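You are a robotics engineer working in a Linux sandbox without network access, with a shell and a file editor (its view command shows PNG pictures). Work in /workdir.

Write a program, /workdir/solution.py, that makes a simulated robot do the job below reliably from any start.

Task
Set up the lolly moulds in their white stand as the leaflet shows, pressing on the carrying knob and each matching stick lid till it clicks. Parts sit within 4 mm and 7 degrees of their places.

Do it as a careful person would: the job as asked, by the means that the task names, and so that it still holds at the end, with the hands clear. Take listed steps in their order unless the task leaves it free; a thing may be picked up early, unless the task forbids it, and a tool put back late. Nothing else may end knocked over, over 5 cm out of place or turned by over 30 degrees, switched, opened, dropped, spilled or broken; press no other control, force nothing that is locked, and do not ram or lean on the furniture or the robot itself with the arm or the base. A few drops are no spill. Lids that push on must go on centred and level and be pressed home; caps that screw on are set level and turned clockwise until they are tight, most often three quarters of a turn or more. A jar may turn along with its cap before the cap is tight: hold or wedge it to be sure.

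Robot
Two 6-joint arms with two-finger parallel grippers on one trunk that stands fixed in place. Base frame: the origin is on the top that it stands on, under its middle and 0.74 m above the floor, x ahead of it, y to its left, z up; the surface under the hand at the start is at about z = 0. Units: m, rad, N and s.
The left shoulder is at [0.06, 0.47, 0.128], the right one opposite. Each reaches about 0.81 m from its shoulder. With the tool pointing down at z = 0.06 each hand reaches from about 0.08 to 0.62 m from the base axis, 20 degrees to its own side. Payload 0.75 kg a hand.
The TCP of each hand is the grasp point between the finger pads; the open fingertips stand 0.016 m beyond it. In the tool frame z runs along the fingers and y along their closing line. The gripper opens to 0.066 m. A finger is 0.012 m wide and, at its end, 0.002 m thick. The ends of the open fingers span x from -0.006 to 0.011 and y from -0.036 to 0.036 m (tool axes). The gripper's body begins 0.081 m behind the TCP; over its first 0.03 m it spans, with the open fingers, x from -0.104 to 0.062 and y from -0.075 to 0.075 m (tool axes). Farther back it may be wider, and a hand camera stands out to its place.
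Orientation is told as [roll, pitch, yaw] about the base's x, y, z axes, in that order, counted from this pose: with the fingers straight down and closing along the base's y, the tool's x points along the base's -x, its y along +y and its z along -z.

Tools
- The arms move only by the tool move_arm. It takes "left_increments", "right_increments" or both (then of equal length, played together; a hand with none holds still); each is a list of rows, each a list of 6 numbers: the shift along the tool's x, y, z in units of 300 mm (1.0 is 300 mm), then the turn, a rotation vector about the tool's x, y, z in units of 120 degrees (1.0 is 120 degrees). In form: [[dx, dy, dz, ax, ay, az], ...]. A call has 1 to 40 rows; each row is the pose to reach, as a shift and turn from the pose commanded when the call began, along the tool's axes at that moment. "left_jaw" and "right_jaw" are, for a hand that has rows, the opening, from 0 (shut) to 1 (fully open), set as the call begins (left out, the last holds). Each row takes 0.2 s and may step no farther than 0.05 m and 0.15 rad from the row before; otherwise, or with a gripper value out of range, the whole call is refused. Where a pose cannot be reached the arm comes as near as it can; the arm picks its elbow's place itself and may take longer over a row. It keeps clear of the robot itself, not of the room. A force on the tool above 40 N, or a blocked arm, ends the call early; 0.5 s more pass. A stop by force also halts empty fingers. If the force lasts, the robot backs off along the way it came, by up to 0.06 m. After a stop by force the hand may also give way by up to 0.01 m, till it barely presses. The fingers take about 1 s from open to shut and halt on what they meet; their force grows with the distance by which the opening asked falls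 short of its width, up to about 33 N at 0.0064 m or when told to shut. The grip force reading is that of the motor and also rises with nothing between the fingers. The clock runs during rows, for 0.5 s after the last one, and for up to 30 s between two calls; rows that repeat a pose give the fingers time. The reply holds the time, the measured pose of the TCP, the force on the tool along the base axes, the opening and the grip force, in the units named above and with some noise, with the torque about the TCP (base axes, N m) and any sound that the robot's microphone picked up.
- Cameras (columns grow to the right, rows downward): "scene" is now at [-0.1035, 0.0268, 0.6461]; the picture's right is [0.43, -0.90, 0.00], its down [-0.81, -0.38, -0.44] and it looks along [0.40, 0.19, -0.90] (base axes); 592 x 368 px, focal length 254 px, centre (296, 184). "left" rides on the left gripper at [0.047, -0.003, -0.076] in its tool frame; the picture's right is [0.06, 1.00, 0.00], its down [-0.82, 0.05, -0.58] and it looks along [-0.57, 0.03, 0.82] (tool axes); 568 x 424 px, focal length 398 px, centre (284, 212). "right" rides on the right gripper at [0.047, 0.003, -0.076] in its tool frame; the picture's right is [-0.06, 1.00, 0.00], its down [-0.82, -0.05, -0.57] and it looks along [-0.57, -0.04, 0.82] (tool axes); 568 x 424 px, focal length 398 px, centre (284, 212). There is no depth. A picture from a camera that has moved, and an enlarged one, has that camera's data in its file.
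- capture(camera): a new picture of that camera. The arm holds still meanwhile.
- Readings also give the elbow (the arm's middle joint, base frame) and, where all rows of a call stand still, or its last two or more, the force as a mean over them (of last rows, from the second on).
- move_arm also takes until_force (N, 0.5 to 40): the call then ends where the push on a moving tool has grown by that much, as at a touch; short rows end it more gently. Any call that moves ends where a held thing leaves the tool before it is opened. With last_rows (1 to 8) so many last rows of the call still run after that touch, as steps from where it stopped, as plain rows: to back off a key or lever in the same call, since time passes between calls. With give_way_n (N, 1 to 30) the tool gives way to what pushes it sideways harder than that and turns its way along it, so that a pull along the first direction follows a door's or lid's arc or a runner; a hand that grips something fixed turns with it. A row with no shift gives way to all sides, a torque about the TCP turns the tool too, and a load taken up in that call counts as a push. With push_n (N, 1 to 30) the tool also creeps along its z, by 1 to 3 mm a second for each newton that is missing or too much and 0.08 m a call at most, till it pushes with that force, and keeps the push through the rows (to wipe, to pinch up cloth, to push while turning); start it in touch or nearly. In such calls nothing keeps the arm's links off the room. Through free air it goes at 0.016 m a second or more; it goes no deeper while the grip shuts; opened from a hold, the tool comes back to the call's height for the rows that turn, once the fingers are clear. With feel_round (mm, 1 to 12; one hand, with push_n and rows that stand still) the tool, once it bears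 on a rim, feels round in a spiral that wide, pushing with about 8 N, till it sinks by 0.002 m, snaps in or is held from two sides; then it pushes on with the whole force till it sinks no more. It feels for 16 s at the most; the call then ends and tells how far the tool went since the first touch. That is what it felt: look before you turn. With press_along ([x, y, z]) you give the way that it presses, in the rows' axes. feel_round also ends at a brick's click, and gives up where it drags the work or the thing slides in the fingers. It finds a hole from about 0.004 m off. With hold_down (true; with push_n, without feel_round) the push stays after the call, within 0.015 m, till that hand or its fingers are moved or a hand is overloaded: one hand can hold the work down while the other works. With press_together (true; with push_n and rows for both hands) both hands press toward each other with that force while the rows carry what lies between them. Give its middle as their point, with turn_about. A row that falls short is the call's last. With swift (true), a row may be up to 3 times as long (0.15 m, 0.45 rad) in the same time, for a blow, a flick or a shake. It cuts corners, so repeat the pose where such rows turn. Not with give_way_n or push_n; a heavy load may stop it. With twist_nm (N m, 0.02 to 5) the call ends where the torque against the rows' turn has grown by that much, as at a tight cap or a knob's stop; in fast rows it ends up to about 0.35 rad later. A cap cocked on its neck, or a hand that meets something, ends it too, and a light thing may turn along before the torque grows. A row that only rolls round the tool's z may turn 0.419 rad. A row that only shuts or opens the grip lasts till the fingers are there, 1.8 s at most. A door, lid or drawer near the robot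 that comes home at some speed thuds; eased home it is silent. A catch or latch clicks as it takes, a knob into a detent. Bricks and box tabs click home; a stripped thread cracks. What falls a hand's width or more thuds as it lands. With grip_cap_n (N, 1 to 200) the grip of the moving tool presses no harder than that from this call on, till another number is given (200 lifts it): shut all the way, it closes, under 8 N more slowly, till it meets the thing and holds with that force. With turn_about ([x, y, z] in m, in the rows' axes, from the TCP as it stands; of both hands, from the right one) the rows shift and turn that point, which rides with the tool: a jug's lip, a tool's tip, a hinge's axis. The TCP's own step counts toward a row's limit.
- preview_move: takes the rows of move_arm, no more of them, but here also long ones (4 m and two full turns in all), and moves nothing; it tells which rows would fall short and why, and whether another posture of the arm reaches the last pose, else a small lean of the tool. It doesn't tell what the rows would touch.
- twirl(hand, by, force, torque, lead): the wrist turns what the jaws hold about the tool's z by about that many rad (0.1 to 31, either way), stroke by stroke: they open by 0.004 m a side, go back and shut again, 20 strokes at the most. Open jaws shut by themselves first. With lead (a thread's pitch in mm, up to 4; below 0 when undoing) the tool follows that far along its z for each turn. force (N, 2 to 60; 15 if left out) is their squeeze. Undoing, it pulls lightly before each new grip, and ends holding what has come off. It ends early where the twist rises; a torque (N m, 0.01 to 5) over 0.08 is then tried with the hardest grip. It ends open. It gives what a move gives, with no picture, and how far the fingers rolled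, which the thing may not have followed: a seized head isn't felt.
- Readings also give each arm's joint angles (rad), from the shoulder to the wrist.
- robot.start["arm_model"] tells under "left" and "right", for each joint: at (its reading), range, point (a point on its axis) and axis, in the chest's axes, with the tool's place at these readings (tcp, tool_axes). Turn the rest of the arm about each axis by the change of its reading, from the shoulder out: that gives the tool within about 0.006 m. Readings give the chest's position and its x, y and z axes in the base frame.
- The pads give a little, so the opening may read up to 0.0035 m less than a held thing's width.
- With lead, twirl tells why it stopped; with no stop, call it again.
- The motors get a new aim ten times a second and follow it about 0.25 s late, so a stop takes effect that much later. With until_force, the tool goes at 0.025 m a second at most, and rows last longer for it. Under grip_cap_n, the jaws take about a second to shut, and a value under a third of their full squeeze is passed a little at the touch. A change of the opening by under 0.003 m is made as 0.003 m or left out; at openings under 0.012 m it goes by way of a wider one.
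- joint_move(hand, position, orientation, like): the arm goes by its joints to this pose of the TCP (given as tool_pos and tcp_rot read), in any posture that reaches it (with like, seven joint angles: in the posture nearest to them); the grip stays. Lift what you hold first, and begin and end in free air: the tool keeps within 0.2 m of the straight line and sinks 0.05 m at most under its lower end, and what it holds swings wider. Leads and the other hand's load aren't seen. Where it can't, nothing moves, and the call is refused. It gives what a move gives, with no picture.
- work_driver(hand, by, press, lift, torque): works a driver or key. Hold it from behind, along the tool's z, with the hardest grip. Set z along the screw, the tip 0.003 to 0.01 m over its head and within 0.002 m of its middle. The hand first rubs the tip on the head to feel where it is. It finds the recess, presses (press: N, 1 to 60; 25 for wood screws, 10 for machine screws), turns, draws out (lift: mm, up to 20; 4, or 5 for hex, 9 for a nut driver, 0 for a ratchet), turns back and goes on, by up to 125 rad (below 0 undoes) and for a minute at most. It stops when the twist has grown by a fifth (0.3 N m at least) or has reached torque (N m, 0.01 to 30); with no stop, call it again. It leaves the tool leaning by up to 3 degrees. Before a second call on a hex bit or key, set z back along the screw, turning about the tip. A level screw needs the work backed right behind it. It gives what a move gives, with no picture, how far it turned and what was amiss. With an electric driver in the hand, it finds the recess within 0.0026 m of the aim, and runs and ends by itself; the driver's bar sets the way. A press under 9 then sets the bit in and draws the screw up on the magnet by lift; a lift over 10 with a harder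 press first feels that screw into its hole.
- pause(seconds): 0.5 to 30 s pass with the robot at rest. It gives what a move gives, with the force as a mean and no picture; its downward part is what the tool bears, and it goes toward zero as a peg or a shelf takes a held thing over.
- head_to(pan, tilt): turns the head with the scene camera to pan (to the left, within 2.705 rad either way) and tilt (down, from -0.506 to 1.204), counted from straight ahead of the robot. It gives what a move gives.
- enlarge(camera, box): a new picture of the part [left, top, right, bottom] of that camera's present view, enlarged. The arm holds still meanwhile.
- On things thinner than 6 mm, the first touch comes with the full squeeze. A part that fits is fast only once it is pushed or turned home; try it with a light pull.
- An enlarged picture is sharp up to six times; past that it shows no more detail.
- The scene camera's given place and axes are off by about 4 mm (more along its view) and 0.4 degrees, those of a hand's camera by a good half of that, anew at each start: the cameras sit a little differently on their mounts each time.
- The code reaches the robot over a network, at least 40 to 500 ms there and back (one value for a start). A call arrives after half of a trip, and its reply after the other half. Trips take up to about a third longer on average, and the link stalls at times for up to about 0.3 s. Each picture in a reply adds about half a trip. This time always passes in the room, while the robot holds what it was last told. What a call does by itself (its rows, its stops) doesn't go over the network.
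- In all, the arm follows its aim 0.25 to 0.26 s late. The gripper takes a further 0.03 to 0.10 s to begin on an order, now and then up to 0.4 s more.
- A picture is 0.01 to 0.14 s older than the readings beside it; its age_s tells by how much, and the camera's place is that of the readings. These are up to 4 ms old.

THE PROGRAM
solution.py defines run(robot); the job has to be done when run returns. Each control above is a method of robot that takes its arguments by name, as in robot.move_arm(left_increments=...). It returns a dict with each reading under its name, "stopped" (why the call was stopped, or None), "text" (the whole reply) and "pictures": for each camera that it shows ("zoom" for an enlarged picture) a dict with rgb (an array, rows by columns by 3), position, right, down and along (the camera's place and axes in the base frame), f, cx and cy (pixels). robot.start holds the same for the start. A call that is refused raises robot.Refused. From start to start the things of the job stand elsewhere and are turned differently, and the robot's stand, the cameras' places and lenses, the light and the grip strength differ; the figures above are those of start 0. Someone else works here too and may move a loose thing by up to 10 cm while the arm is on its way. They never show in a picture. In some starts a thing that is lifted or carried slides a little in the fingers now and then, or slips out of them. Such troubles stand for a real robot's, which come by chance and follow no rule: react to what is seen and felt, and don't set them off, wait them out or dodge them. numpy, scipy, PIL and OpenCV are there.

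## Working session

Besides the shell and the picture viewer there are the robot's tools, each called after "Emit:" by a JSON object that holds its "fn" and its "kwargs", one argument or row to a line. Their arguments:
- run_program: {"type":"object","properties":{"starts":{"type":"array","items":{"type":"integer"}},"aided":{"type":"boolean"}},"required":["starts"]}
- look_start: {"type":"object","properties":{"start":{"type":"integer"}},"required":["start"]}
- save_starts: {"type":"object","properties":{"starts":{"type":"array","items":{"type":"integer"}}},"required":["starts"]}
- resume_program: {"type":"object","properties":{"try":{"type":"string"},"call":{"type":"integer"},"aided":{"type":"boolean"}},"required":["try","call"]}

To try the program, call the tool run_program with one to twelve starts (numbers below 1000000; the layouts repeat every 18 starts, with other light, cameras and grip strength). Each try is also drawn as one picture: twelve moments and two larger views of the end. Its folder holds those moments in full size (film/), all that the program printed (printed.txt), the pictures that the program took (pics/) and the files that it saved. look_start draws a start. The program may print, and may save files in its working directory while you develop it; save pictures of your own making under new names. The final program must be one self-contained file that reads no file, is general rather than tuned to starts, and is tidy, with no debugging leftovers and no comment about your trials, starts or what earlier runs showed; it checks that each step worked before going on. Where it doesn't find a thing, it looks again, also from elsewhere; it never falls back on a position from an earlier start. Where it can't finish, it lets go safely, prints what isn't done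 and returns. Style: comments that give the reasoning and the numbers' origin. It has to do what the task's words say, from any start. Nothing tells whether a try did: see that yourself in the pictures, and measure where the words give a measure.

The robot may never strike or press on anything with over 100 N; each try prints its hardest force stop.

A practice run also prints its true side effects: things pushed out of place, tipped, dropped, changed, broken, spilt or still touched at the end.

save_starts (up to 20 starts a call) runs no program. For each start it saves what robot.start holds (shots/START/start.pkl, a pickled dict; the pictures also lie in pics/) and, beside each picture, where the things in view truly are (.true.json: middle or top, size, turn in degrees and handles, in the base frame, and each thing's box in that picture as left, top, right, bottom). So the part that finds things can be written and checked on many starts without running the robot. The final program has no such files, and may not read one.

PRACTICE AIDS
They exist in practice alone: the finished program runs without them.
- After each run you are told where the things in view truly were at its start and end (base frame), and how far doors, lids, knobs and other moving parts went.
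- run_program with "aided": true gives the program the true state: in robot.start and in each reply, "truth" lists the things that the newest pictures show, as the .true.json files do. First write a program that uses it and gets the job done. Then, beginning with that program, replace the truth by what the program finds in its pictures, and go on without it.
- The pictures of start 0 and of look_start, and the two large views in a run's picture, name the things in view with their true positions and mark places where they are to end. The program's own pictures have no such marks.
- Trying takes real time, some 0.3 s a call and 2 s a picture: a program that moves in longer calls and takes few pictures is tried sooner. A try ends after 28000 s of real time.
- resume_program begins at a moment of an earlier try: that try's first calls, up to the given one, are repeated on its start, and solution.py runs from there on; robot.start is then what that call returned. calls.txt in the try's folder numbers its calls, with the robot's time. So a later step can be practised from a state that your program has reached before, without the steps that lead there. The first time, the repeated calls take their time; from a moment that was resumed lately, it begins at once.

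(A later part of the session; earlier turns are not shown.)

View /workdir/tmp/a.png

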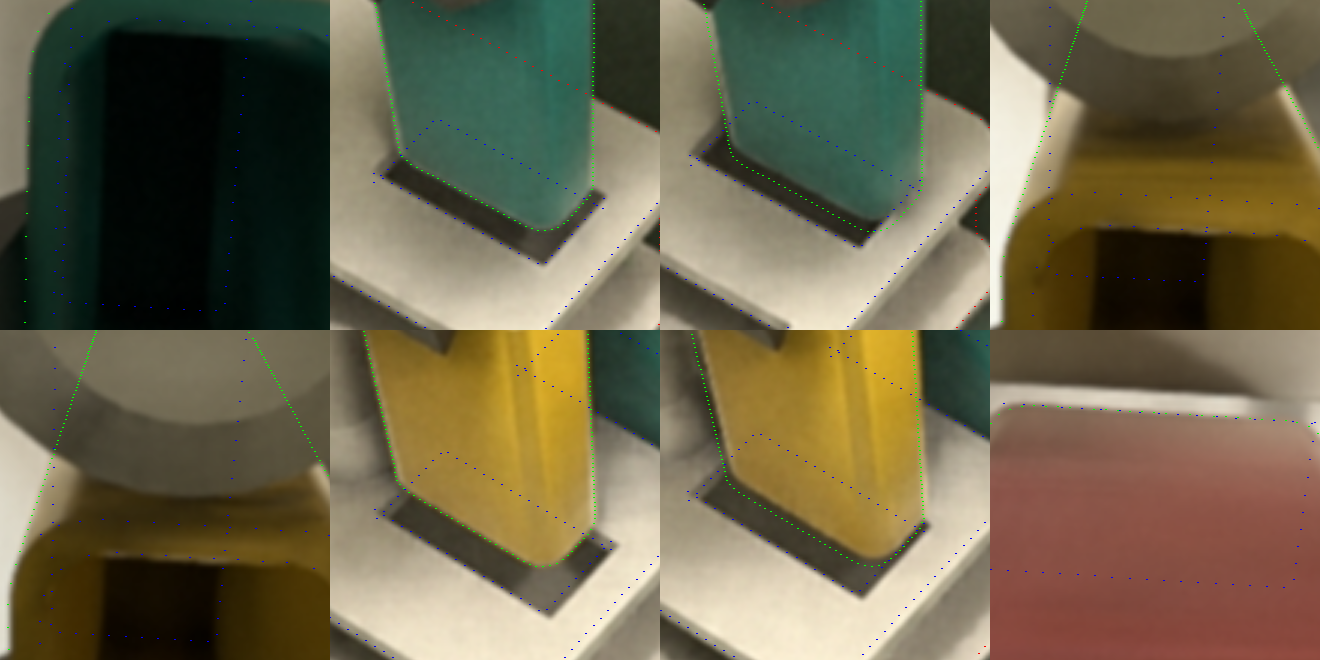

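```bash
cd /workdir; ls; wc -l src/*.py dev/*.py; cat src/p1_geom.py src/p2_shapes.py
```

```text
dev
pics
runs
shots
solution.py
src
start0
tmp
   183 src/p1_geom.py
   121 src/p2_shapes.py
   178 src/p3_view.py
    62 src/p4_kin.py
   395 src/p5_world.py
   214 src/p6_space.py
   272 src/p7_plan.py
   177 src/p8_arm.py
   237 src/p9_job.py
    33 dev/armerr.py
    45 dev/armerr2.py
    27 dev/base0.py
    21 dev/cal.py
    28 dev/chroma.py
    28 dev/colstats.py
    36 dev/det.py
     6 dev/ed.py
    17 dev/fing.py
    48 dev/fing2.py
    31 dev/fric.py
    14 dev/handshape.py
    22 dev/holder.py
    81 dev/hooks.py
    16 dev/layouts.py
    28 dev/lib.py
    26 dev/plantest.py
    22 dev/rep.py
    42 dev/shapefit.py
    84 dev/shapefit2.py
    14 dev/sheet.py
    22 dev/stiff.py
    16 dev/util.py
    10 dev/wall.py
  2556 total
import collections
import functools
import heapq
import itertools

import cv2
import numpy as np
from scipy.spatial import ConvexHull
from scipy.spatial.transform import Rotation

MM = 0.001
DEG = np.pi / 180
X, Y, Z = np.eye(3)


# --------------------------------------------------------------------------------------
# Poses: 4 x 4 matrices that take a thing's own axes into the base frame
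# --------------------------------------------------------------------------------------

def pose(rotation=np.eye(3), place=(0, 0, 0)):
    T = np.eye(4)
    T[:3, :3], T[:3, 3] = rotation, place
    return T


def shift(x, y, z):
    return pose(place=(x, y, z))


def turn(axis, angle=1.0):
    return pose(cv2.Rodrigues(np.asarray(axis, float) * angle)[0])


def inv(T):
    return pose(T[:3, :3].T, -T[:3, :3].T @ T[:3, 3])


def carry(T, points):
    return np.asarray(points) @ T[:3, :3].T + T[:3, 3]


def unit(v):
    return v / np.maximum(np.linalg.norm(v, axis=-1, keepdims=True), 1e-12)


def rotvec(R):
    return Rotation.from_matrix(R[:3, :3]).as_rotvec()


def nudged(T, step):
    """T shifted by step[:3] and turned about its own origin by step[3:] (base axes)."""
    return pose(turn(step[3:])[:3, :3] @ T[:3, :3], T[:3, 3] + step[:3])


def between(A, B):
    """The step that nudges A into B."""
    return np.r_[B[:3, 3] - A[:3, 3], rotvec(B[:3, :3] @ A[:3, :3].T)]


def apart(A, B):
    """Distance and angle between two poses."""
    step = between(A, B)
    return np.linalg.norm(step[:3]), np.linalg.norm(step[3:])


def angle_between(a, b):
    return np.arccos(np.clip(np.dot(unit(a), unit(b)), -1, 1))


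def yaw_of(T):
    return np.arctan2(T[1, 0], T[0, 0])


# --------------------------------------------------------------------------------------
# Shapes: unions of convex solids, with points along their edges for the edge fitter
# --------------------------------------------------------------------------------------

def along_segment(a, b, spacing):
    count = max(1, int(round(np.linalg.norm(b - a) / spacing)))
    return a + np.outer((np.arange(count) + 0.5) / count, b - a)


class Shape:
    """solids: point clouds, each standing for its convex hull. rims: (outline, depth) of
    level rims, anticlockwise about +z, that show as lines inside the silhouette. A depth is
    the thickness of the plate round a hole: where its wall shows, the lower edge is the sharp one."""

    def __init__(self, solids, rims=(), spacing=2 * MM):
        self.corners = [np.asarray(points, float) for points in solids]
        self.spacing = spacing
        self.planes, edges = [], []
        for points in self.corners:
            hull = ConvexHull(points)
            self.planes.append(np.unique(hull.equations.round(7), axis=0))
            for i, j in ((i, j) for i, row in enumerate(hull.neighbors) for j in row if i < j):
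                n1, n2 = hull.equations[i, :3], hull.equations[j, :3]
                if n1 @ n2 < 0.99995:
                    a, b = points[np.intersect1d(hull.simplices[i], hull.simplices[j])]
                    if np.linalg.norm(b - a) > 0.3 * spacing:
                        edges += [(p, unit(b - a), n1, n2) for p in along_segment(a, b, spacing)]
        self.edges = np.array(edges).reshape(-1, 4, 3)
        lines = [(p, unit(b - a), np.cross(Z, unit(b - a)), depth * Z)
                 for rim, depth in rims for a, b in zip(rim, np.roll(rim, -1, 0))
                 if np.linalg.norm(b - a) > 0.3 * spacing for p in along_segment(a, b, spacing)]
        self.lines = np.array(lines).reshape(-1, 4, 3)
        everything = np.vstack(self.corners)
        self.middle = (everything.min(0) + everything.max(0)) / 2
        self.half = (everything.max(0) - everything.min(0)) / 2
        self.radius = np.linalg.norm(everything - self.middle, axis=1).max()

    def blocks(self, eye, points, reach=1.0, grow=0.0):
        """Which of the rays from the eye to the points (times reach) pass through the shape?"""
        hit = np.zeros(len(points), bool)
        rays = points - eye
        for planes in self.planes:
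            start = planes[:, :3] @ eye + planes[:, 3] - grow
            slope = rays @ planes[:, :3].T
            cut = -start / np.where(np.abs(slope) < 1e-12, 1e-12, slope)
            enter = np.where(slope < 0, cut, 0).max(1)
            leave = np.where(slope >= 0, cut, reach).min(1)
            hit |= enter < np.minimum(leave, reach)
        return hit

    def distance(self, points):
        """Distance of points from the shape (a lower bound near corners; negative inside)."""
        return np.min([(points @ p[:, :3].T + p[:, 3]).max(-1) for p in self.planes], axis=0)

    def clearance(self, T, points, limit):
        """The least distance of points (base frame) from the shape at T, up to a limit."""
        points = (points - T[:3, 3]) @ T[:3, :3]
        points = points[(np.abs(points - self.middle) < self.half + limit).all(1)]
        return min(self.distance(points).min(), limit) if len(points) else limit

    def outline(self, eye):
        """Points, tangents and outward directions of what an eye sees of the shape's edges,
        and which of them lie on the silhouette."""
        point, tangent, n1, n2 = self.edges.transpose(1, 0, 2)
        view = eye - point
        keep = ((n1 * view).sum(1) > 0) != ((n2 * view).sum(1) > 0)
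        point, tangent, view = point[keep], tangent[keep], view[keep]
        out = unit(np.cross(tangent, view))
        out *= np.sign((out * (n1 + n2)[keep]).sum(1))[:, None]
        # A point is on the silhouette if a ray just beside it misses the whole shape.
        keep = ~self.blocks(eye, point + 0.7 * MM * out, reach=10.0)
        point, tangent, out = point[keep], tangent[keep], out[keep]
        on_silhouette = np.ones(len(point), bool)
        if len(self.lines):
            p, t, wall, depth = self.lines.transpose(1, 0, 2)
            o = unit(np.cross(t, eye - p))
            keep = ((unit(eye - p)[:, 2] > 0.15) & ~self.blocks(eye, p + 0.3 * MM * Z)
                    & self.blocks(eye, p + 0.7 * MM * o, reach=10.0)
                    & self.blocks(eye, p - 0.7 * MM * o, reach=10.0))
            p = p - depth * (((eye - p) * wall).sum(1) > 0)[:, None]
            point, tangent = np.vstack([point, p[keep]]), np.vstack([tangent, t[keep]])
            out = np.vstack([out, o[keep]])
            on_silhouette = np.r_[on_silhouette, np.zeros(keep.sum(), bool)]
        return point, tangent, out, on_silhouette


def oblong(width, length, radius, z, facets=3, middle=(0, 0)):
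    """A rectangle with rounded corners at height z, anticlockwise."""
    points = []
    for quarter, (sx, sy) in enumerate(((1, 1), (-1, 1), (-1, -1), (1, -1))):
        for k in range(facets + 1 if radius else 1):
            a = (quarter + k / facets) * np.pi / 2
            points.append((middle[0] + sx * (width / 2 - radius) + radius * np.cos(a),
                           middle[1] + sy * (length / 2 - radius) + radius * np.sin(a), z))
    return np.array(points)


def ring(radius, z, facets=24):
    a = np.arange(facets) * 2 * np.pi / facets
    return np.c_[radius * np.cos(a), radius * np.sin(a), np.full(facets, z)]


def box(xs, ys, zs):
    return np.array(list(itertools.product(xs, ys, zs)), float)


def blade(thickness, profile):
    """A flat piece, thin along x; profile lists (half width, z)."""
    return np.array([(sx * thickness / 2, sy * w, z) for w, z in profile
                     for sx in (-1, 1) for sy in (-1, 1)])


# --------------------------------------------------------------------------------------
# The parts of the set, in mm, measured by fitting these models to enlarged pictures
# --------------------------------------------------------------------------------------

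def slab(width, length, radius, z0, z1):
    return np.vstack([oblong(width, length, radius, z0), oblong(width, length, radius, z1)])


def in_mm(solids, rims=(), spacing=1.5):
    return Shape([s * MM for s in solids], [(r * MM, d * MM) for r, d in rims], spacing * MM)


# The stand: origin under its middle, x along the rows. Its floor's edge is too dark to
# show, so the model has only the floor's upper face.
FLOOR_Z, DECK_Z, STUD_Z = 6 * MM, 50 * MM, 63 * MM
SLOTS = [(50 * column, 43 * row) for row in (1, -1) for column in (-1, 0, 1)]
STAND = in_mm([slab(168, 156, 11, 44.5, 50), slab(168, 156, 11, 5.3, 6.2),
               np.vstack([ring(6, 50, 16), ring(6, 62, 16), ring(5, 63, 16)]),
               box((-79, -75), (-70, 70), (6, 45)), box((75, 79), (-70, 70), (6, 45))],
              [(oblong(24.7, 48.5, 0, 50, middle=slot), 5.5) for slot in SLOTS]
              + [(oblong(168, 156, 11, 50), 0)], spacing=2.5)

# A mould: origin in the middle of its bottom, thin along x. It tapers, so its bottom
# enters a slot with 1.5 to 2 mm to spare all round.
MOULD_H = 85 * MM
MOULD = in_mm([np.vstack([oblong(24, 48, 5, 85), oblong(20.5, 45.3, 6, 0)])],
              [(oblong(24, 48, 5, 85), 0), (oblong(20, 44, 4, 85), 0)])

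# A lid: origin in the middle of its plate's underside, z towards the handle, thin along x.
# The solids are plate, plug, stick and handle; the plug has 2 mm to spare in a mould.
LID = in_mm([slab(30, 54, 8, 0, 3.5), slab(16.3, 40, 3, -7, 0),
             blade(3.3, [(5.3, 0), (5.3, -52.5), (2, -58.2)]),
             blade(11.4, [(8, 3.5), (10.8, 35.8), (8.9, 42.7), (4.3, 45.6), (0, 45.8)])])

# The knob: origin in the middle of its foot, which has the hole for the stud.
KNOB_PROFILE = [(13.3, 0), (13.3, 4.8), (10, 15), (8, 78.8), (14, 86), (14, 98), (9.2, 103)]
KNOB = in_mm([np.vstack([ring(*a), ring(*b)]) for a, b in zip(KNOB_PROFILE, KNOB_PROFILE[1:])])

# The wooden drying holder: top, floor and end walls. Lids stand in it or poke into its open sides.
HOLDER = in_mm([slab(72, 276, 4, 62, 70), slab(72, 276, 4, 0, 8),
                box((-33, 33), (-138, -130), (8, 62)), box((-33, 33), (130, 138), (8, 62))],
               [(oblong(72, 276, 4, 70), 0)], spacing=4)

# A leaflet: an A3 sheet that leans back on a steeper prop. Its section, x away from the reader:
LEAFLET_SECTION = np.array([(-96.5, 0), (38.5, 265), (96.5, 0)])
LEAFLET = in_mm([np.vstack([box((x - 0.5, x + 0.5), (-210, 210), [z]) for x, z in LEAFLET_SECTION[k:k + 2]])
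                 for k in (0, 1)], spacing=8)


def skin(corners, spacing):
    """Points all over the hull of the corners."""
    points = []
    for a, b, c in corners[ConvexHull(corners).simplices]:
        n = int(max(np.linalg.norm(b - a), np.linalg.norm(c - a)) / spacing * 1.5) + 1
        points += [a + (b - a) * i / n + (c - a) * j / n for i in range(n + 1) for j in range(n + 1 - i)]
    points = np.vstack([corners, points])
    return points[np.unique(np.round(points / spacing), axis=0, return_index=True)[1]]


def lying(shape, tilted, foot=0.0):
    """The shape's pose when it is tilted so, with its middle over the origin."""
    x, y, _ = carry(tilted, shape.middle)
    return shift(-x, -y, foot - carry(tilted, np.vstack(shape.corners))[:, 2].min()) @ tilted


def resting(shape, tilted, period, foot=0.0):
    """One way to rest, at every 10 degrees of yaw up to the shape's symmetry."""
    return [turn(Z, yaw * DEG) @ lying(shape, tilted, foot) for yaw in range(0, period, 10)]


class Kind:
    """rests: the poses to look for; rare_rests: those after a fall. slack: how far (m, rad) a
    true rest may differ in height and tilt; things that lie may lean on a neighbour."""

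    def __init__(self, name, shape, slack=None, rests=(), rare_rests=()):
        self.name, self.shape, self.slack = name, shape, slack
        self.rests, self.rare_rests = list(rests), list(rare_rests)
        self.skin = np.vstack([skin(corners, shape.radius / 14) for corners in shape.corners])


LEVEL = np.eye(4)
stand_kind = Kind("stand", STAND, (0.1 * MM, 0.1 * DEG), resting(STAND, LEVEL, 180, foot=5.3 * MM))
holder_kind = Kind("holder", HOLDER, (0.3 * MM, 0.3 * DEG), resting(HOLDER, LEVEL, 180))
knob_kind = Kind("knob", KNOB, (1.0 * MM, 1.5 * DEG), resting(KNOB, turn(Y, 90 * DEG), 360),
                 [lying(KNOB, LEVEL)])
mould_kind = Kind("mould", MOULD, (0.3 * MM, 0.5 * DEG), resting(MOULD, LEVEL, 180),
                  resting(MOULD, turn(Y, 91 * DEG), 360) + resting(MOULD, turn(X, 91 * DEG), 360))
# A lid lies on its plate and handle with the stick in the air, or stands in the drying holder.
lid_kind = Kind("lid", LID, (2.0 * MM, 6 * DEG),
                resting(LID, turn(Y, 102 * DEG), 360) + resting(LID, LEVEL, 180, foot=12 * MM))


# --------------------------------------------------------------------------------------
# The hand, in mm along the tool's axes, from the robot's data and from pictures of it
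# --------------------------------------------------------------------------------------

FULL_GAP, FINGERTIP = 66 * MM, 16 * MM
FINGERS = {s: in_mm([np.vstack([box((-2.1, 7.9), (0, 1.7 * s), [16.1]),
                                box((-24, 20), (6 * s, 28.5 * s), [-45])])], spacing=1.0)
           for s in (1, -1)}
JAWS = {s: [FINGERS[s].corners[0], box((-26, 24), (3 * s, 34 * s), (-81, -45)) * MM] for s in (1, -1)}
HAND_BODY = [corners * MM for corners in (
    box((-22, 22), (-75, 75), (-125, -81)),     # the rail of the jaws
    box((-35, 35), (-25, 25), (-235, -81)),     # motor and wrist
    box((-104, -25), (-23, 23), (-150, -85)),   # the bracket on the far side from the camera
    box((36, 62), (-12, 12), (-97, -72)))]      # the camera
FOREARM_SHAPE = in_mm([box((-30, 30), (-45, 45), (-30, 330))], spacing=50)
JAW_SKIN = {s: np.vstack([skin(JAWS[s][0], 4 * MM), skin(JAWS[s][1], 7 * MM)]) for s in (1, -1)}
BODY_SKIN = np.vstack([skin(corners, 9 * MM) for corners in HAND_BODY])


@functools.cache
def hand_points(gap):
    return np.vstack([JAW_SKIN[s] + s * gap / 2 * Y for s in (1, -1)] + [BODY_SKIN])


@functools.cache
def hand_shape(gap):
    return Shape([corners + s * gap / 2 * Y for s in (1, -1) for corners in JAWS[s]] + HAND_BODY, spacing=0.05)
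```

```bash
cd /workdir; cat src/p8_arm.py src/p9_job.py
```

```text
# --------------------------------------------------------------------------------------
# Moving a soft arm. Goals are true joint angles; commands allow for offsets, sag and friction
# --------------------------------------------------------------------------------------

ROW_SHIFT, ROW_TURN, MOST_ROWS = 0.3, 120 * DEG, 40  # the units and the limit of move_arm
FAST, SLOW = 0.04, 0.008                             # m a row; a row takes 0.2 s

# A joint rests SAG per metre of the hand's leverage below its command, and trails a moving
# command by DRAG, plus DRAG_LOADED per metre of leverage (rad). These and the joints'
# STIFFNESS (N m a rad) are fitted to the arms' readings.
SAG = np.array([0, 38, 33, 88, 71, 0]) * 1e-3
DRAG = np.array([4.7, 0, 7.6, 1.6, 1.5, 3.9]) * 1e-3
DRAG_LOADED = np.array([0, 24, 0, 0, 0, 0]) * 1e-3
STIFFNESS = np.array([68, 195, 170, 39, 39, 20])


def leverage(side, q):
    tool, points, axes = chain(side, q)
    return -np.cross(axes, carry(tool, (0, 0, -0.11)) - points)[:, 2]


def trail(side, q, heading):
    """Reading less command, for joints that last moved in the directions 'heading'."""
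    arm = leverage(side, q)
    return SAG * arm - heading * (DRAG + DRAG_LOADED * np.abs(arm))


def row(aim, T):
    step = inv(aim) @ T
    return [float(value) for value in np.r_[step[:3, 3] / ROW_SHIFT, rotvec(step) / ROW_TURN]]


def clicked(reply):
    return any(word in str(reply.get("heard")) for word in ("snap", "click"))


class Setback(Exception):
    """A step didn't work as meant; the job looks again and tries anew."""


class Arm:
    def __init__(self, robot, world, side, arms):
        self.robot, self.world, self.side, self.arms = robot, world, side, arms
        self.tool = world.tools[side]
        self.heading = np.zeros(6)
        self.note(robot.start)
        self.reckon_aim()

    def note(self, reply):
        self.tool.read = solve_arm(self.side, read_pose(reply, self.side))
        self.wrench = np.r_[reply[self.side + "_force"], reply[self.side + "_torque"]]
        self.gap = reply[self.side + "_finger_gap"]
        self.world.set_gap(self.side, self.gap)

    def reckon_aim(self):
        """The robot doesn't tell its command, but the force reading shows how far off that lies."""
        read = self.tool.read
        give = jacobian(self.side, read).T @ self.wrench / STIFFNESS
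        self.aim = chain(self.side, read - trail(self.side, read, 0) - give)[0]

    @property
    def q(self):
        return self.tool.read + self.tool.offset

    def pose(self):
        return self.tool.pose()

    def send(self, poses, jaw=None, **options):
        """One call of move_arm, through commanded poses."""
        options[self.side + "_increments"] = [row(self.aim, T) for T in poses]
        if jaw is not None:
            options[self.side + "_jaw"] = float(np.clip(jaw / FULL_GAP, 0, 1))
        reply = self.robot.move_arm(**options)
        for arm in self.arms.values():
            arm.note(reply)
        self.aim = poses[-1]
        if reply["stopped"] or "push_n" in options:
            self.reckon_aim()
        if reply["stopped"] and "push_n" not in options:
            raise Setback(f"the {self.side} arm was {reply['stopped']}")
        return reply

    def command_for(self, q):
        read = q - self.tool.offset
        return read - trail(self.side, read, self.heading)

    def follow(self, goals, pace=FAST, free=True, **options):
        """Moves through true joint angles. free: nothing will be touched, so what the arm
        ends short of its goal can be put down to its joints."""
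        begin, commands = self.q, [solve_arm(self.side, self.aim)]
        for here, goal in zip([begin] + goals, goals):
            # Friction is taken up before a leg, so that all joints set off together.
            self.heading = np.where(np.abs(goal - here) > 0.0015, np.sign(goal - here), self.heading)
            commands += [self.command_for(here), self.command_for(goal)]
        fine = [chain(self.side, a + (b - a) * k / count)[0] for a, b in zip(commands, commands[1:])
                for count in [int(np.abs(b - a).max() / 0.01) + 1] for k in range(1, count + 1)]
        poses = [self.aim]
        for T, after in zip(fine, fine[1:]):
            distance, angle = apart(poses[-1], after)
            if distance > pace or angle > 3.3 * pace:
                poses.append(T)
        poses = poses[1:] + [fine[-1]] * 2  # the last row lets the arm come to rest
        for first in range(0, len(poses), MOST_ROWS):
            reply = self.send(poses[first:first + MOST_ROWS], **options)
        if free:
            missed = np.where(np.abs(self.q - begin) > 0.002, 0.7, 0.5) * (self.q - goals[-1])
            self.aim = chain(self.side, commands[-1] + missed)[0]
        if np.abs(self.q - begin).max() > 0.3:
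            self.world.drift(self.side)
        return reply

    def travel(self, goal, gap=None):
        """Goes to true joint angles through free air."""
        way = route(self.world, self.side, self.q, goal, self.gap if gap is None else max(gap, self.gap))
        self.follow(way, jaw=gap)

    def slide(self, *poses, pace=2 * SLOW, **options):
        """Moves the tool in straight lines through true poses."""
        goals, here = [], self.pose()
        for T in poses:
            move = between(here, T)
            count = int(max(np.linalg.norm(move[:3]) / 0.02, np.linalg.norm(move[3:]) / 0.08)) + 1
            goals += [solve_arm(self.side, nudged(here, move * k / count)) for k in range(1, count + 1)]
            here = T
        if any(q is None for q in goals):
            raise Setback(f"the {self.side} arm can't reach")
        return self.follow(goals, pace, **options)

    def settle(self, T, point=(0, 0, 0), axis=None, within=1.0 * MM):
        """Brings a point (tool axes) onto the line along 'axis' through its place at pose T.
        The big joints slip in jumps of 2 mm, so the last of the error is left to the wrist."""
        axis = T[:3, 2] if axis is None else axis
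        across = np.eye(3) - np.outer(axis, axis)
        for _ in range(6):
            now = self.pose()
            miss, twist = carry(T, point) - carry(now, point), between(now, T)[3:]
            if np.linalg.norm(miss) > 4 * MM or np.linalg.norm(twist) > 2 * DEG:
                self.slide(T, pace=SLOW)
            elif np.linalg.norm(across @ miss) > within:
                J = (lever(now[:3, :3] @ point) @ jacobian(self.side, self.q))[:, 3:]
                # A degree of tilt counts as much as half a millimetre.
                step = np.linalg.lstsq(np.vstack([across @ J[:3], 0.03 * J[3:]]),
                                       np.r_[across @ miss, 0.03 * twist], rcond=None)[0]
                self.follow([self.q + np.r_[0, 0, 0, step]], SLOW)
            else:
                break

    def jaws(self, gap, **options):
        return self.send([self.aim] * 2, jaw=gap, **options)

    def press(self, T, point, forces):
        """Pushes straight down at a point (tool axes) with these forces in turn, till it clicks,
        and keeps the tool turned as in T. A command that merely lay lower would bend the wrist,
        so each joint is given the lead that its share of the force needs."""
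        self.heading[:] = 0
        command, pushing = self.command_for(self.q), 0.0
        for force in forces:
            J = lever(self.pose()[:3, :3] @ point) @ jacobian(self.side, self.q)
            command = command - J[2] * (force - pushing) / STIFFNESS
            command = command + np.linalg.solve(J, np.r_[0, 0, 0, 0.7 * between(self.pose(), T)[3:]])
            reply = self.send([chain(self.side, command)[0]] * 3)
            pushing = self.wrench[2]
            if clicked(reply):
                return True
        return False

    def relax(self):
        """Takes all load off the tool, leaving it where it is."""
        self.heading[:] = 0
        self.send([chain(self.side, self.command_for(self.q))[0]] * 2)

    def feel_round(self, force):
        """Lets the robot feel for the opening under the held part, and push it in."""
        down = [float(value) for value in self.aim[:3, :3].T @ -Z]
        return clicked(self.send([self.aim] * 10, push_n=force, feel_round=4, press_along=down))


# --------------------------------------------------------------------------------------
# The job
# --------------------------------------------------------------------------------------

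# Tool places (x, y to the arm's own side, z, yaw) for the survey: higher than anything on the
# top, and turned different ways so that the joints' offsets can be told apart.
SURVEY = ((0.30, 0.32, 0.28, 0.0), (0.36, 0.11, 0.28, 1.0), (0.20, 0.15, 0.27, -1.2))
PARKED = (0.32, 0.45, 0.35, 0.0)
SQUEEZE = {mould_kind: 22, lid_kind: 200, knob_kind: 200}  # N; the moulds have thin walls


def aloft(side, x, y, z, yaw):
    sign = 1 if side == "left" else -1
    outward = np.arctan2(sign * y - SHOULDER[side][1], x - SHOULDER[side][0])
    return solve_arm(side, pose(about_z(outward + sign * yaw) @ TOOL_DOWN, (x, sign * y, z)))


class Stuck(Exception):
    """The job can't be finished."""


class Job:
    def __init__(self, robot):
        self.robot, self.world, self.arms, self.tones = robot, World(robot.start), {}, {}
        for side in SHOULDER:
            self.arms[side] = Arm(robot, self.world, side, self.arms)

    # ---- looking ----

    def view_of(self, name, picture):
        view = View(picture, name, *self.tones.get(name, ()))
        view.live, self.tones[name] = True, (view.tone,)
        if name in self.arms:
            view.read = solve_arm(name, view.T @ inv(self.world.mounts[name]))
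            view.gap = self.arms[name].gap
        return view

    def hand_view(self, side):
        return self.view_of(side, self.robot.capture(camera=side)["pictures"][side])

    def enlarged(self, box):
        return self.robot.enlarge(camera="scene", box=[int(edge) for edge in box])["pictures"]["zoom"]

    def panorama(self):
        """The head's whole view, pieced together from its enlarged quarters."""
        h, w = np.array(self.robot.start["pictures"]["scene"]["rgb"].shape[:2]) // 2
        tiles = [[self.enlarged((left, top, left + w, top + h)) for left in (0, w)] for top in (0, h)]
        rgb = np.vstack([np.hstack([tile["rgb"] for tile in tiles_]) for tiles_ in tiles])
        return self.view_of("scene", {**tiles[0][0], "rgb": rgb})

    def close_up(self, point):
        """The head's view of a point, enlarged five times."""
        plain = self.robot.start["pictures"]["scene"]
        size = np.array(plain["rgb"].shape[1::-1])
        local = carry(inv(self.world.cameras["scene"].pose()), point)
        middle = (plain["cx"], plain["cy"]) + plain["f"] * local[:2] / local[2]
        corner = np.clip(middle - size / 10, 0, size - size // 5).astype(int)
        return self.view_of("scene", self.enlarged(np.r_[corner, corner + size // 5]))

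    def look(self, view):
        """Measures all known things in the view, and forgets the loose ones that have gone."""
        world = self.world
        fits = world.observe(view, world.known())
        for thing in world.known():
            if thing not in fits and thing.carrier is None and world.refutes(view, thing):
                world.put(thing, None)
        return fits

    def park(self, *sides):
        for side in sides or self.arms:
            goal = aloft(side, *PARKED)
            if np.abs(self.arms[side].q - goal).max() > 0.15:
                self.arms[side].travel(goal)

    def survey(self):
        world = self.world
        for side, arm in self.arms.items():
            # Nothing is known yet, so the hands first rise over everything.
            outward = unit((arm.pose()[:3, 3] - SHOULDER[side])[:2])
            x, y = SHOULDER[side][:2] + 0.3 * outward
            arm.follow([aloft(side, x, abs(y), 0.3, 0), aloft(side, *PARKED)])
        self.robot.head_to(pan=0.12, tilt=1.0)
        views = [self.panorama()]
        world.cameras["scene"].T = views[0].T
        for side, arm in self.arms.items():
            for place in SURVEY:
                arm.follow([aloft(side, *place)])
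                views.append(self.hand_view(side))
            arm.follow([aloft(side, *PARKED)])
        reads = {side: arm.tool.read for side, arm in self.arms.items()}
        for view in views:
            view.live = False
        world.search(views[0])
        world.calibrate(views)
        for view in views[1:]:
            world.search(view, views)
        world.enter(views[0])
        world.relief.leaflets, world.relief.walls = find_leaflets(views[0], world.known()), find_walls(views[0])
        for view in views:
            world.enter(view)
            world.relief.carve(view, world.known())
        for side, arm in self.arms.items():
            arm.tool.read = reads[side]

    # ---- handling ----

    def close_on(self, arm, part, grip, G):
        """Shuts the fingers, which stand at G in the part's axes, and books the part as held."""
        P = part.pose() @ G @ inv(grip.G)
        arm.jaws(0, grip_cap_n=SQUEEZE[part.kind])
        if not -5 * MM < arm.gap - grip.width < 3 * MM:
            raise Setback(f"the fingers shut to {arm.gap / MM:.0f} mm on the {part}")
        # The pads centre the part and turn its faces square to them.
        held = inv(arm.pose()) @ P @ grip.G
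        held = pose(turn(np.cross(held[:3, 1], Y))[:3, :3] @ held[:3, :3], held[:3, 3] * (1, 0, 1)) @ inv(grip.G)
        L = lever(held[:3, 3])
        doubt = variance((1.5 * MM, 0.3 * MM, 1.5 * MM), (1 * DEG, 2.5 * DEG, 1.5 * DEG))
        self.world.put(part, arm.pose() @ held, arm.tool, L @ doubt @ L.T)

    def close_in(self, arm, part, G, gap):
        """Brings the open fingers round the part, looking again on the way."""
        arm.slide(back(part.pose() @ G, 0.035), jaw=gap)
        if part not in self.look(self.hand_view(arm.side)) and part.T is None:
            raise Setback(f"the {part} has gone")
        arm.settle(back(part.pose() @ G, 0.028), within=1.2 * MM)
        arm.slide(part.pose() @ G, pace=SLOW)
        arm.settle(part.pose() @ G, within=1.5 * MM)

    def pick(self, part, step):
        arm, planned = self.arms[step.side], part.pose()
        arm.travel(reach(arm.side, back(planned @ step.G, LOOK_BACK)), FULL_GAP)
        if part not in self.look(self.hand_view(arm.side)):
            raise Setback(f"the {part} isn't where it was")
        self.close_in(arm, part, step.G, step.gap)
        self.close_on(arm, part, step.grip, step.G)
        moved = arm.pose() @ inv(planned @ step.G)
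        arm.slide(*[moved @ T for T in step.out])
        self.look(self.hand_view(arm.side))

    def take_over(self, part, step):
        taker, giver = self.arms[step.side], self.arms[OTHER[step.side]]
        self.park(taker.side)
        giver.travel(reach(giver.side, step.place @ inv(part.T)))
        taker.travel(solve_arm(taker.side, back(part.pose() @ step.turned.G, HAND_BACK)), FULL_GAP)
        self.look(self.hand_view(giver.side))
        if part not in self.look(self.hand_view(taker.side)):
            raise Setback(f"the {part} doesn't show in the {giver.side} hand")
        self.close_in(taker, part, step.turned.G, step.grip.gap())
        gap = giver.gap + 24 * MM
        self.close_on(taker, part, step.grip, step.turned.G)
        giver.jaws(gap)
        giver.slide(back(giver.pose(), HAND_BACK))
        for side in self.arms:
            self.look(self.hand_view(side))
        self.park(giver.side)

    def put(self, part, step, seat):
        arm, stand = self.arms[step.side], self.world.stand

        def above(height):
            return stand.pose() @ seat @ shift(0, 0, height) @ step.spin @ inv(part.T)

        def tip():
            return carry(part.T, (0, 0, 0))

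        def height():
            return carry(inv(stand.pose() @ seat), part.pose()[:3, 3])[2]

        hover = HOVER[part.kind]
        arm.travel(solve_arm(arm.side, above(hover)))
        self.look(self.hand_view(arm.side))
        self.look(self.close_up(part.middle()))
        entry = {knob_kind: STUD_Z - DECK_Z, mould_kind: DECK_Z - FLOOR_Z, lid_kind: 7 * MM}[part.kind]
        arm.settle(above(hover), tip(), Z, within=2 * MM)
        arm.slide(above(entry + 6 * MM), pace=SLOW)
        self.look(self.hand_view(arm.side))
        self.look(self.close_up(part.middle()))
        arm.settle(above(entry + 5 * MM), tip(), Z)
        arm.slide(above(entry - 8 * MM), pace=SLOW / 2, free=False)
        if height() > entry - 3.5 * MM:
            self.look(self.close_up(part.middle()))
            arm.feel_round(8)
        if part.kind is mould_kind:
            arm.slide(shift(0, 0, step.short - height()) @ arm.pose(), pace=SLOW, free=False)
        else:
            arm.slide(shift(0, 0, -height()) @ arm.pose(), pace=SLOW / 2, free=False)
            if not arm.press(above(0), tip(), (10, 15, 20, 25, 30)):
                self.look(self.close_up(part.middle()))
                arm.relax()
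                arm.feel_round(8)
                if not arm.press(above(0), tip(), (10, 15, 20, 25, 30)):
                    print("no click", part)
        arm.relax()
        self.world.put(part, stand.pose() @ seat @ step.spin, stand, variance(1 * MM, 1 * DEG))
        arm.jaws(step.grip.gap(14 * MM))
        arm.slide(back(arm.pose(), 0.06), free=False)
        self.look(self.hand_view(arm.side))

    def bring(self, kind, colour, seat):
        world = self.world
        loose = [thing for thing in world.known() if (thing.kind, thing.colour, thing.carrier) == (kind, colour, None)]
        endings = endings_for(world, loose[0], world.stand.pose() @ seat)
        plans = [(plan(world, part, world.stand.pose() @ seat, endings), part) for part in loose]
        plans = [(sum(step.cost for step in steps), steps[0], part) for steps, part in plans if steps]
        if not plans:
            raise Stuck(f"no way to take a {colour} {kind.name}")
        _, step, part = min(plans, key=lambda entry: entry[0])
        self.park(OTHER[step.side])
        self.pick(part, step)
        while True:
            held = step.side, Grip(inv(part.T), step.grip.width, 0, step.grip.final)
            steps = plan(world, part, world.stand.pose() @ seat, endings, held)
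            if not steps:
                raise Stuck(f"no way to put the {part} in")
            step = steps[1]
            if step.action == "put":
                return self.put(part, step, seat)
            self.take_over(part, step)

    def work(self):
        self.survey()
        S = self.world.stand.pose()
        far_row = 1 if S[:3, 1] @ (S[:3, 3] - SHOULDER["left"]) > 0 else -1
        for group in seats(far_row):
            group.sort(key=lambda entry: -np.linalg.norm((S @ entry[2])[:3, 3] - SHOULDER["left"]))
            for kind, colour, seat in group:
                self.bring(kind, colour, seat)
        self.park()


def run(robot):
    try:
        Job(robot).work()
    except (Stuck, Setback) as why:
        print("Not done:", why)
```

```bash
cd /workdir; cat src/p3_view.py src/p4_kin.py
```

```text
# --------------------------------------------------------------------------------------
# Pictures: colour classes, and fitting a shape's edges to them
# --------------------------------------------------------------------------------------

def ramp(x, zero, one):
    return np.clip((x - zero) / (one - zero), 0, 1)


def sample(image, uv):
    """The image at picture points (pixel k has its middle at k + 0.5)."""
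    uv = (np.asarray(uv) - 0.5).astype(np.float32)
    flat = uv.reshape(-1, uv.shape[-2], 2)
    got = cv2.remap(image, flat[..., 0], flat[..., 1], cv2.INTER_LINEAR,
                    borderMode=cv2.BORDER_REPLICATE)
    return got.reshape(uv.shape[:-1] + image.shape[2:])


def camera_pose(picture):
    axes = np.c_[picture["right"], picture["down"], picture["along"]]
    return pose(Rotation.from_matrix(axes).as_matrix(), picture["position"])


class View:
    """A picture with its camera. tone is the table mat's (red, blue, brightness) as this
    camera last saw it: the mat serves as the grey card against colour casts."""

    def __init__(self, picture, name="scene", tone=(-0.10, -0.24, 80.0)):
        self.name, self.T = name, camera_pose(picture)
        self.f, self.centre = picture["f"], np.array([picture["cx"], picture["cy"]])
        self.rgb = cv2.GaussianBlur(picture["rgb"].astype(np.float32), (0, 0), 0.7)
        self.size = np.array(self.rgb.shape[1::-1])
        logs = np.log(self.rgb + 6)  # the 6 keeps grain in the dark from looking like colour
        red, blue, green = logs[..., 0] - logs[..., 1], logs[..., 2] - logs[..., 1], self.rgb[..., 1]
        mat = ((np.abs(red + 0.14) < 0.14) & (np.abs(blue + 0.24) < 0.2) & (red + blue < -0.22)
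               & (green > 50) & (green < 135))
        if mat.mean() > 0.12:
            tone = tuple(float(np.median(channel[mat])) for channel in (red, blue, green))
        self.tone = tone
        # Log colour ratios against white; the mat lies at (-0.16, -0.12) from it.
        self.red, self.blue = red - tone[0] - 0.16, blue - tone[1] - 0.12
        self.light = self.rgb.max(2) / tone[2]
        self.maps = {}

    @property
    def eye(self):
        return self.T[:3, 3]

    def colour(self, name):
        """How surely each pixel has this colour, from 0 to 1. The limits lie in the gaps
        between the clusters that the things form in the plane of the two ratios."""
        if name not in self.maps:
            r, b, v = self.red, self.blue, self.light
            yellow_side = 0.14 - 0.12 * b - r
            shaded = self.name != "scene"  # a hand casts its shadow on what its camera sees
            rule = {
                "pink": lambda: ramp(r, 0.10, 0.22) * ramp(b, -0.10, -0.02) * ramp(v, 0.35, 0.5),
                "teal": lambda: ramp(r, -0.25, -0.38) * ramp(b, -0.40, -0.28),
                "yellow": lambda: ramp(b, -0.38, -0.58) * ramp(yellow_side, -0.03, 0.03),
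                "wood": lambda: ramp(r, 0.06, 0.14) * ramp(b, -0.08, -0.16)
                * np.maximum(ramp(yellow_side, 0.03, -0.03), ramp(b, -0.45, -0.3)),
                "white": lambda: ramp(np.abs(r), 0.17, 0.11) * ramp(np.abs(b), 0.24, 0.14)
                * np.maximum(ramp(v, 1.15, 1.6), shaded * ramp(v, 0.5, 0.8) * ramp(r, -0.1, -0.05)),
                "mat": lambda: ramp(np.abs(r + 0.16), 0.13, 0.08) * ramp(np.abs(b + 0.16), 0.24, 0.16)
                * ramp(v, 1.9, 1.6),
                "black": lambda: ramp(v, 0.85, 0.6) * ramp(r, -0.13, -0.07) * ramp(r, 0.35, 0.22)
                * ramp(b, -0.45, -0.3),
            }[name]
            self.maps[name] = rule().astype(np.float32)
        return self.maps[name]

    def depth(self, points):
        return (np.asarray(points) - self.eye) @ self.T[:3, 2]

    def project(self, points):
        local = (np.asarray(points) - self.eye) @ self.T[:3, :3]
        return self.centre + self.f * local[..., :2] / np.maximum(local[..., 2:], 1e-4)

    def shows(self, points, margin=0):
        uv = self.project(points)
        return (self.depth(points) > 0.015) & (uv > margin).all(-1) & (uv < self.size - margin).all(-1)

    def on_level(self, uv, z):
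        """Where the rays of picture points meet the level z."""
        uv = np.asarray(uv, float)
        rays = np.concatenate([(uv - self.centre) / self.f, np.ones(uv.shape[:-1] + (1,))], -1)
        rays = rays @ self.T[:3, :3].T
        return self.eye + rays * ((z - self.eye[2]) / np.minimum(rays[..., 2:], -1e-3))

    def silhouette(self, shape, T, corner=(0, 0), size=None, scale=1.0):
        size = self.size if size is None else size
        mask = np.zeros((int(size[1]), int(size[0])), np.uint8)
        for points in shape.corners:
            points = carry(T, points)
            points = points[self.depth(points) > 0.01]
            if len(points) > 2:
                uv = np.clip((self.project(points) - corner) * scale - 0.5, -2e4, 2e4)
                cv2.fillConvexPoly(mask, cv2.convexHull((uv * 16).astype(np.int32)), 1, shift=4)
        return mask


def find_edges(view, shape, T, colour, reach, covers):
    """Looks to both sides of the shape's expected edges, up to reach (m), for the picture's.
    Gives the shape's points, the picture normals, the found places, their weights, and which
    of them lie on the silhouette."""
    point, tangent, out, on_silhouette = shape.outline(carry(inv(T), view.eye))
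    world = carry(T, point)
    keep = view.shows(world, 3)
    for cover in covers:
        if keep.any():
            local = inv(cover.pose())
            keep[keep] = ~cover.shape.blocks(carry(local, view.eye), carry(local, world[keep]), grow=1 * MM)
    if keep.sum() < 4:
        return None
    point, world, on_silhouette = point[keep], world[keep], on_silhouette[keep]
    uv = view.project(world)
    way = unit(view.project(world + 1e-4 * tangent[keep] @ T[:3, :3].T) - uv)
    normal = way[:, ::-1] * (1, -1)
    normal *= np.sign(((view.project(world + 1e-4 * out[keep] @ T[:3, :3].T) - uv) * normal).sum(1))[:, None]

    span = np.clip(reach * view.f / np.median(view.depth(world)), 2.0, 45.0)
    steps = np.arange(-int(span) - 3, int(span) + 4)
    line = uv[:, None] + steps[None, :, None] * normal[:, None]
    rgb = sum(sample(view.rgb, line + k * way[:, None]) for k in (-1, 0, 1)) / 3
    change = np.linalg.norm(rgb[:, 4:-2] - rgb[:, 2:-4], axis=2)
    own = sample(view.colour(colour), line)
    inside, outside = np.maximum(own[:, :-6], own[:, 1:-5]), np.minimum(own[:, 6:], own[:, 5:-1])
    # A silhouette has the thing's colour inside and, as a rule, another outside.
    likely = np.where(on_silhouette[:, None], (0.03 + inside) * (1.15 - outside),
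                      np.maximum(own[:, :-6], own[:, 6:]))
    peak = np.zeros(change.shape, bool)
    peak[:, 1:-1] = (change[:, 1:-1] >= change[:, :-2]) & (change[:, 1:-1] > change[:, 2:])
    clear = ramp(change, 3, 22) * likely * peak
    offsets = steps[3:-3]
    best = (clear * change ** 0.3 * np.exp(-0.5 * (offsets / (0.7 * span)) ** 2)).argmax(1)
    rows, best = np.arange(len(best)), np.clip(best, 1, len(offsets) - 2)
    before, top, after = (change[rows, best + k] for k in (-1, 0, 1))
    fine = np.clip(0.5 * (before - after) / np.minimum(before - 2 * top + after, -1e-6), -0.5, 0.5)
    places = uv + (offsets[best] + fine)[:, None] * normal
    return point, normal, places, np.minimum(clear[rows, best], 1), on_silhouette


class Fit:
    """T: the pose. seen: the length of edge that was matched. share: that as a part of the
    length which should show. info: what the pictures tell about the pose."""

    def __init__(self, T, seen=0.0, share=0.0, info=np.zeros((6, 6))):
        self.T, self.seen, self.share, self.info = T, seen, share, info


def fit(view, shape, T, colour, prior, covers=(), about=None):
    """The pose near T whose edges best match the view. prior is the information held
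    beforehand, about the pose 'about' (T if left out); covers are the things in the way."""
    about, swell = T if about is None else about, 0.0
    for reach in (6 * MM, 3.5 * MM, 2 * MM, 1 * MM):
        edges = find_edges(view, shape, T, colour, reach, covers)
        if edges is None:
            return Fit(T)
        point, normal, place, clarity, on_silhouette = edges
        for tolerance in reach * np.array([1.0, 0.6, 0.4]):
            world = carry(T, point)
            uv, pixel = view.project(world), view.depth(world) / view.f
            misfit = (((uv - place) * normal).sum(1) + swell * on_silhouette) * pixel
            limit = np.maximum(tolerance, 1.2 * pixel)
            # Neighbouring points err alike, so each counts as good to 0.7 mm or a pixel only.
            weight = clarity / (1 + (misfit / limit) ** 2) ** 2 / np.maximum(0.7 * MM, pixel) ** 2
            push = np.c_[normal, -((uv - view.centre) * normal).sum(1) / view.f] @ view.T[:3, :3].T
            # Blur makes a silhouette swell or shrink by half a pixel: the seventh unknown.
            slope = np.c_[push, np.cross(world - T[:3, 3], push), on_silhouette * pixel]
            info, pull = slope.T @ (slope * weight[:, None]), -slope.T @ (misfit * weight)
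            info[6, 6] += 1 / 0.5 ** 2
            pull -= np.r_[prior @ between(about, T), swell / 0.5 ** 2]
            step = np.linalg.solve(info + np.pad(prior, (0, 1)), pull)
            T, swell = nudged(T, step[:6]), swell + step[6]
    matched = (np.abs(misfit) < 1.5 * limit) & (clarity > 0.1)
    info = info[:6, :6] - np.outer(info[:6, 6], info[6, :6]) / info[6, 6]
    return Fit(T, matched.sum() * shape.spacing, matched.mean(), info)


# --------------------------------------------------------------------------------------
# Arm kinematics. Lengths and ranges are those of robot.start["arm_model"]; the six angles
# are waist, shoulder, elbow, forearm roll, wrist pitch, tool roll, all right-handed.
# --------------------------------------------------------------------------------------

SHOULDER = {"left": np.array([0.06, 0.47, 0.128]), "right": np.array([0.06, -0.47, 0.128])}
OTHER = {"left": "right", "right": "left"}
UPPER_ARM, FOREARM, WRIST_TO_TCP = np.array([0.06, 0, 0.30]), 0.30, 0.20
LOWEST = np.array([-3.054, -1.815, 0.035, -3.054, -1.832, -3.054])
HIGHEST = np.array([3.054, 1.221, 3.106, 3.054, 2.199, 3.054])
TOOL_DOWN = np.diag([-1.0, 1.0, -1.0])


def about_y(a):
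    c, s = np.cos(a), np.sin(a)
    return np.array([[c, 0, s], [0, 1, 0], [-s, 0, c]])


def about_z(a):
    c, s = np.cos(a), np.sin(a)
    return np.array([[c, -s, 0], [s, c, 0], [0, 0, 1]])


def chain(side, q):
    """The tool's pose, and a point and the direction of each joint's axis."""
    waist = about_z(q[0])
    elbow = SHOULDER[side] + waist @ about_y(q[1]) @ UPPER_ARM
    forearm = waist @ about_y(q[1] + q[2])
    wrist = elbow + FOREARM * forearm[:, 2]
    hand = forearm @ about_z(q[3]) @ about_y(q[4])
    tool = pose(hand @ about_z(q[5]), wrist + WRIST_TO_TCP * hand[:, 2])
    return (tool, np.array([SHOULDER[side], SHOULDER[side], elbow, wrist, wrist, wrist]),
            np.array([Z, waist[:, 1], waist[:, 1], forearm[:, 2], hand[:, 1], hand[:, 2]]))


def jacobian(side, q):
    tool, points, axes = chain(side, q)
    return np.vstack([np.cross(axes, tool[:3, 3] - points).T, axes.T])


def solve_arm(side, T):
    """The angles for a tool pose, facing it with the elbow up and the wrist bent downwards
    (the one posture that this program uses), or None if it is too far or too near."""
    wrist = T[:3, 3] - WRIST_TO_TCP * T[:3, 2] - SHOULDER[side]
    upper, span = np.hypot(UPPER_ARM[0], UPPER_ARM[2]), np.sqrt(wrist @ wrist)
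    cosine = (span ** 2 - upper ** 2 - FOREARM ** 2) / (2 * upper * FOREARM)
    if abs(cosine) >= 1:
        return None
    bend, offset = np.arccos(cosine), np.arctan2(UPPER_ARM[0], UPPER_ARM[2])
    waist = np.arctan2(wrist[1], wrist[0])
    shoulder = (np.arctan2(np.hypot(wrist[0], wrist[1]), wrist[2]) - offset
                - np.arctan2(FOREARM * np.sin(bend), upper + FOREARM * cosine))
    R = (about_z(waist) @ about_y(shoulder + bend + offset)).T @ T[:3, :3]
    return np.array([waist, shoulder, bend + offset, np.arctan2(R[1, 2], R[0, 2]),
                     np.arccos(np.clip(R[2, 2], -1, 1)), np.arctan2(R[2, 1], -R[2, 0])])


def read_pose(reply, side):
    turned = Rotation.from_euler("xyz", reply[side + "_tcp_rot"]).as_matrix()
    return pose(turned @ TOOL_DOWN, reply[side + "_tool_pos"])
```

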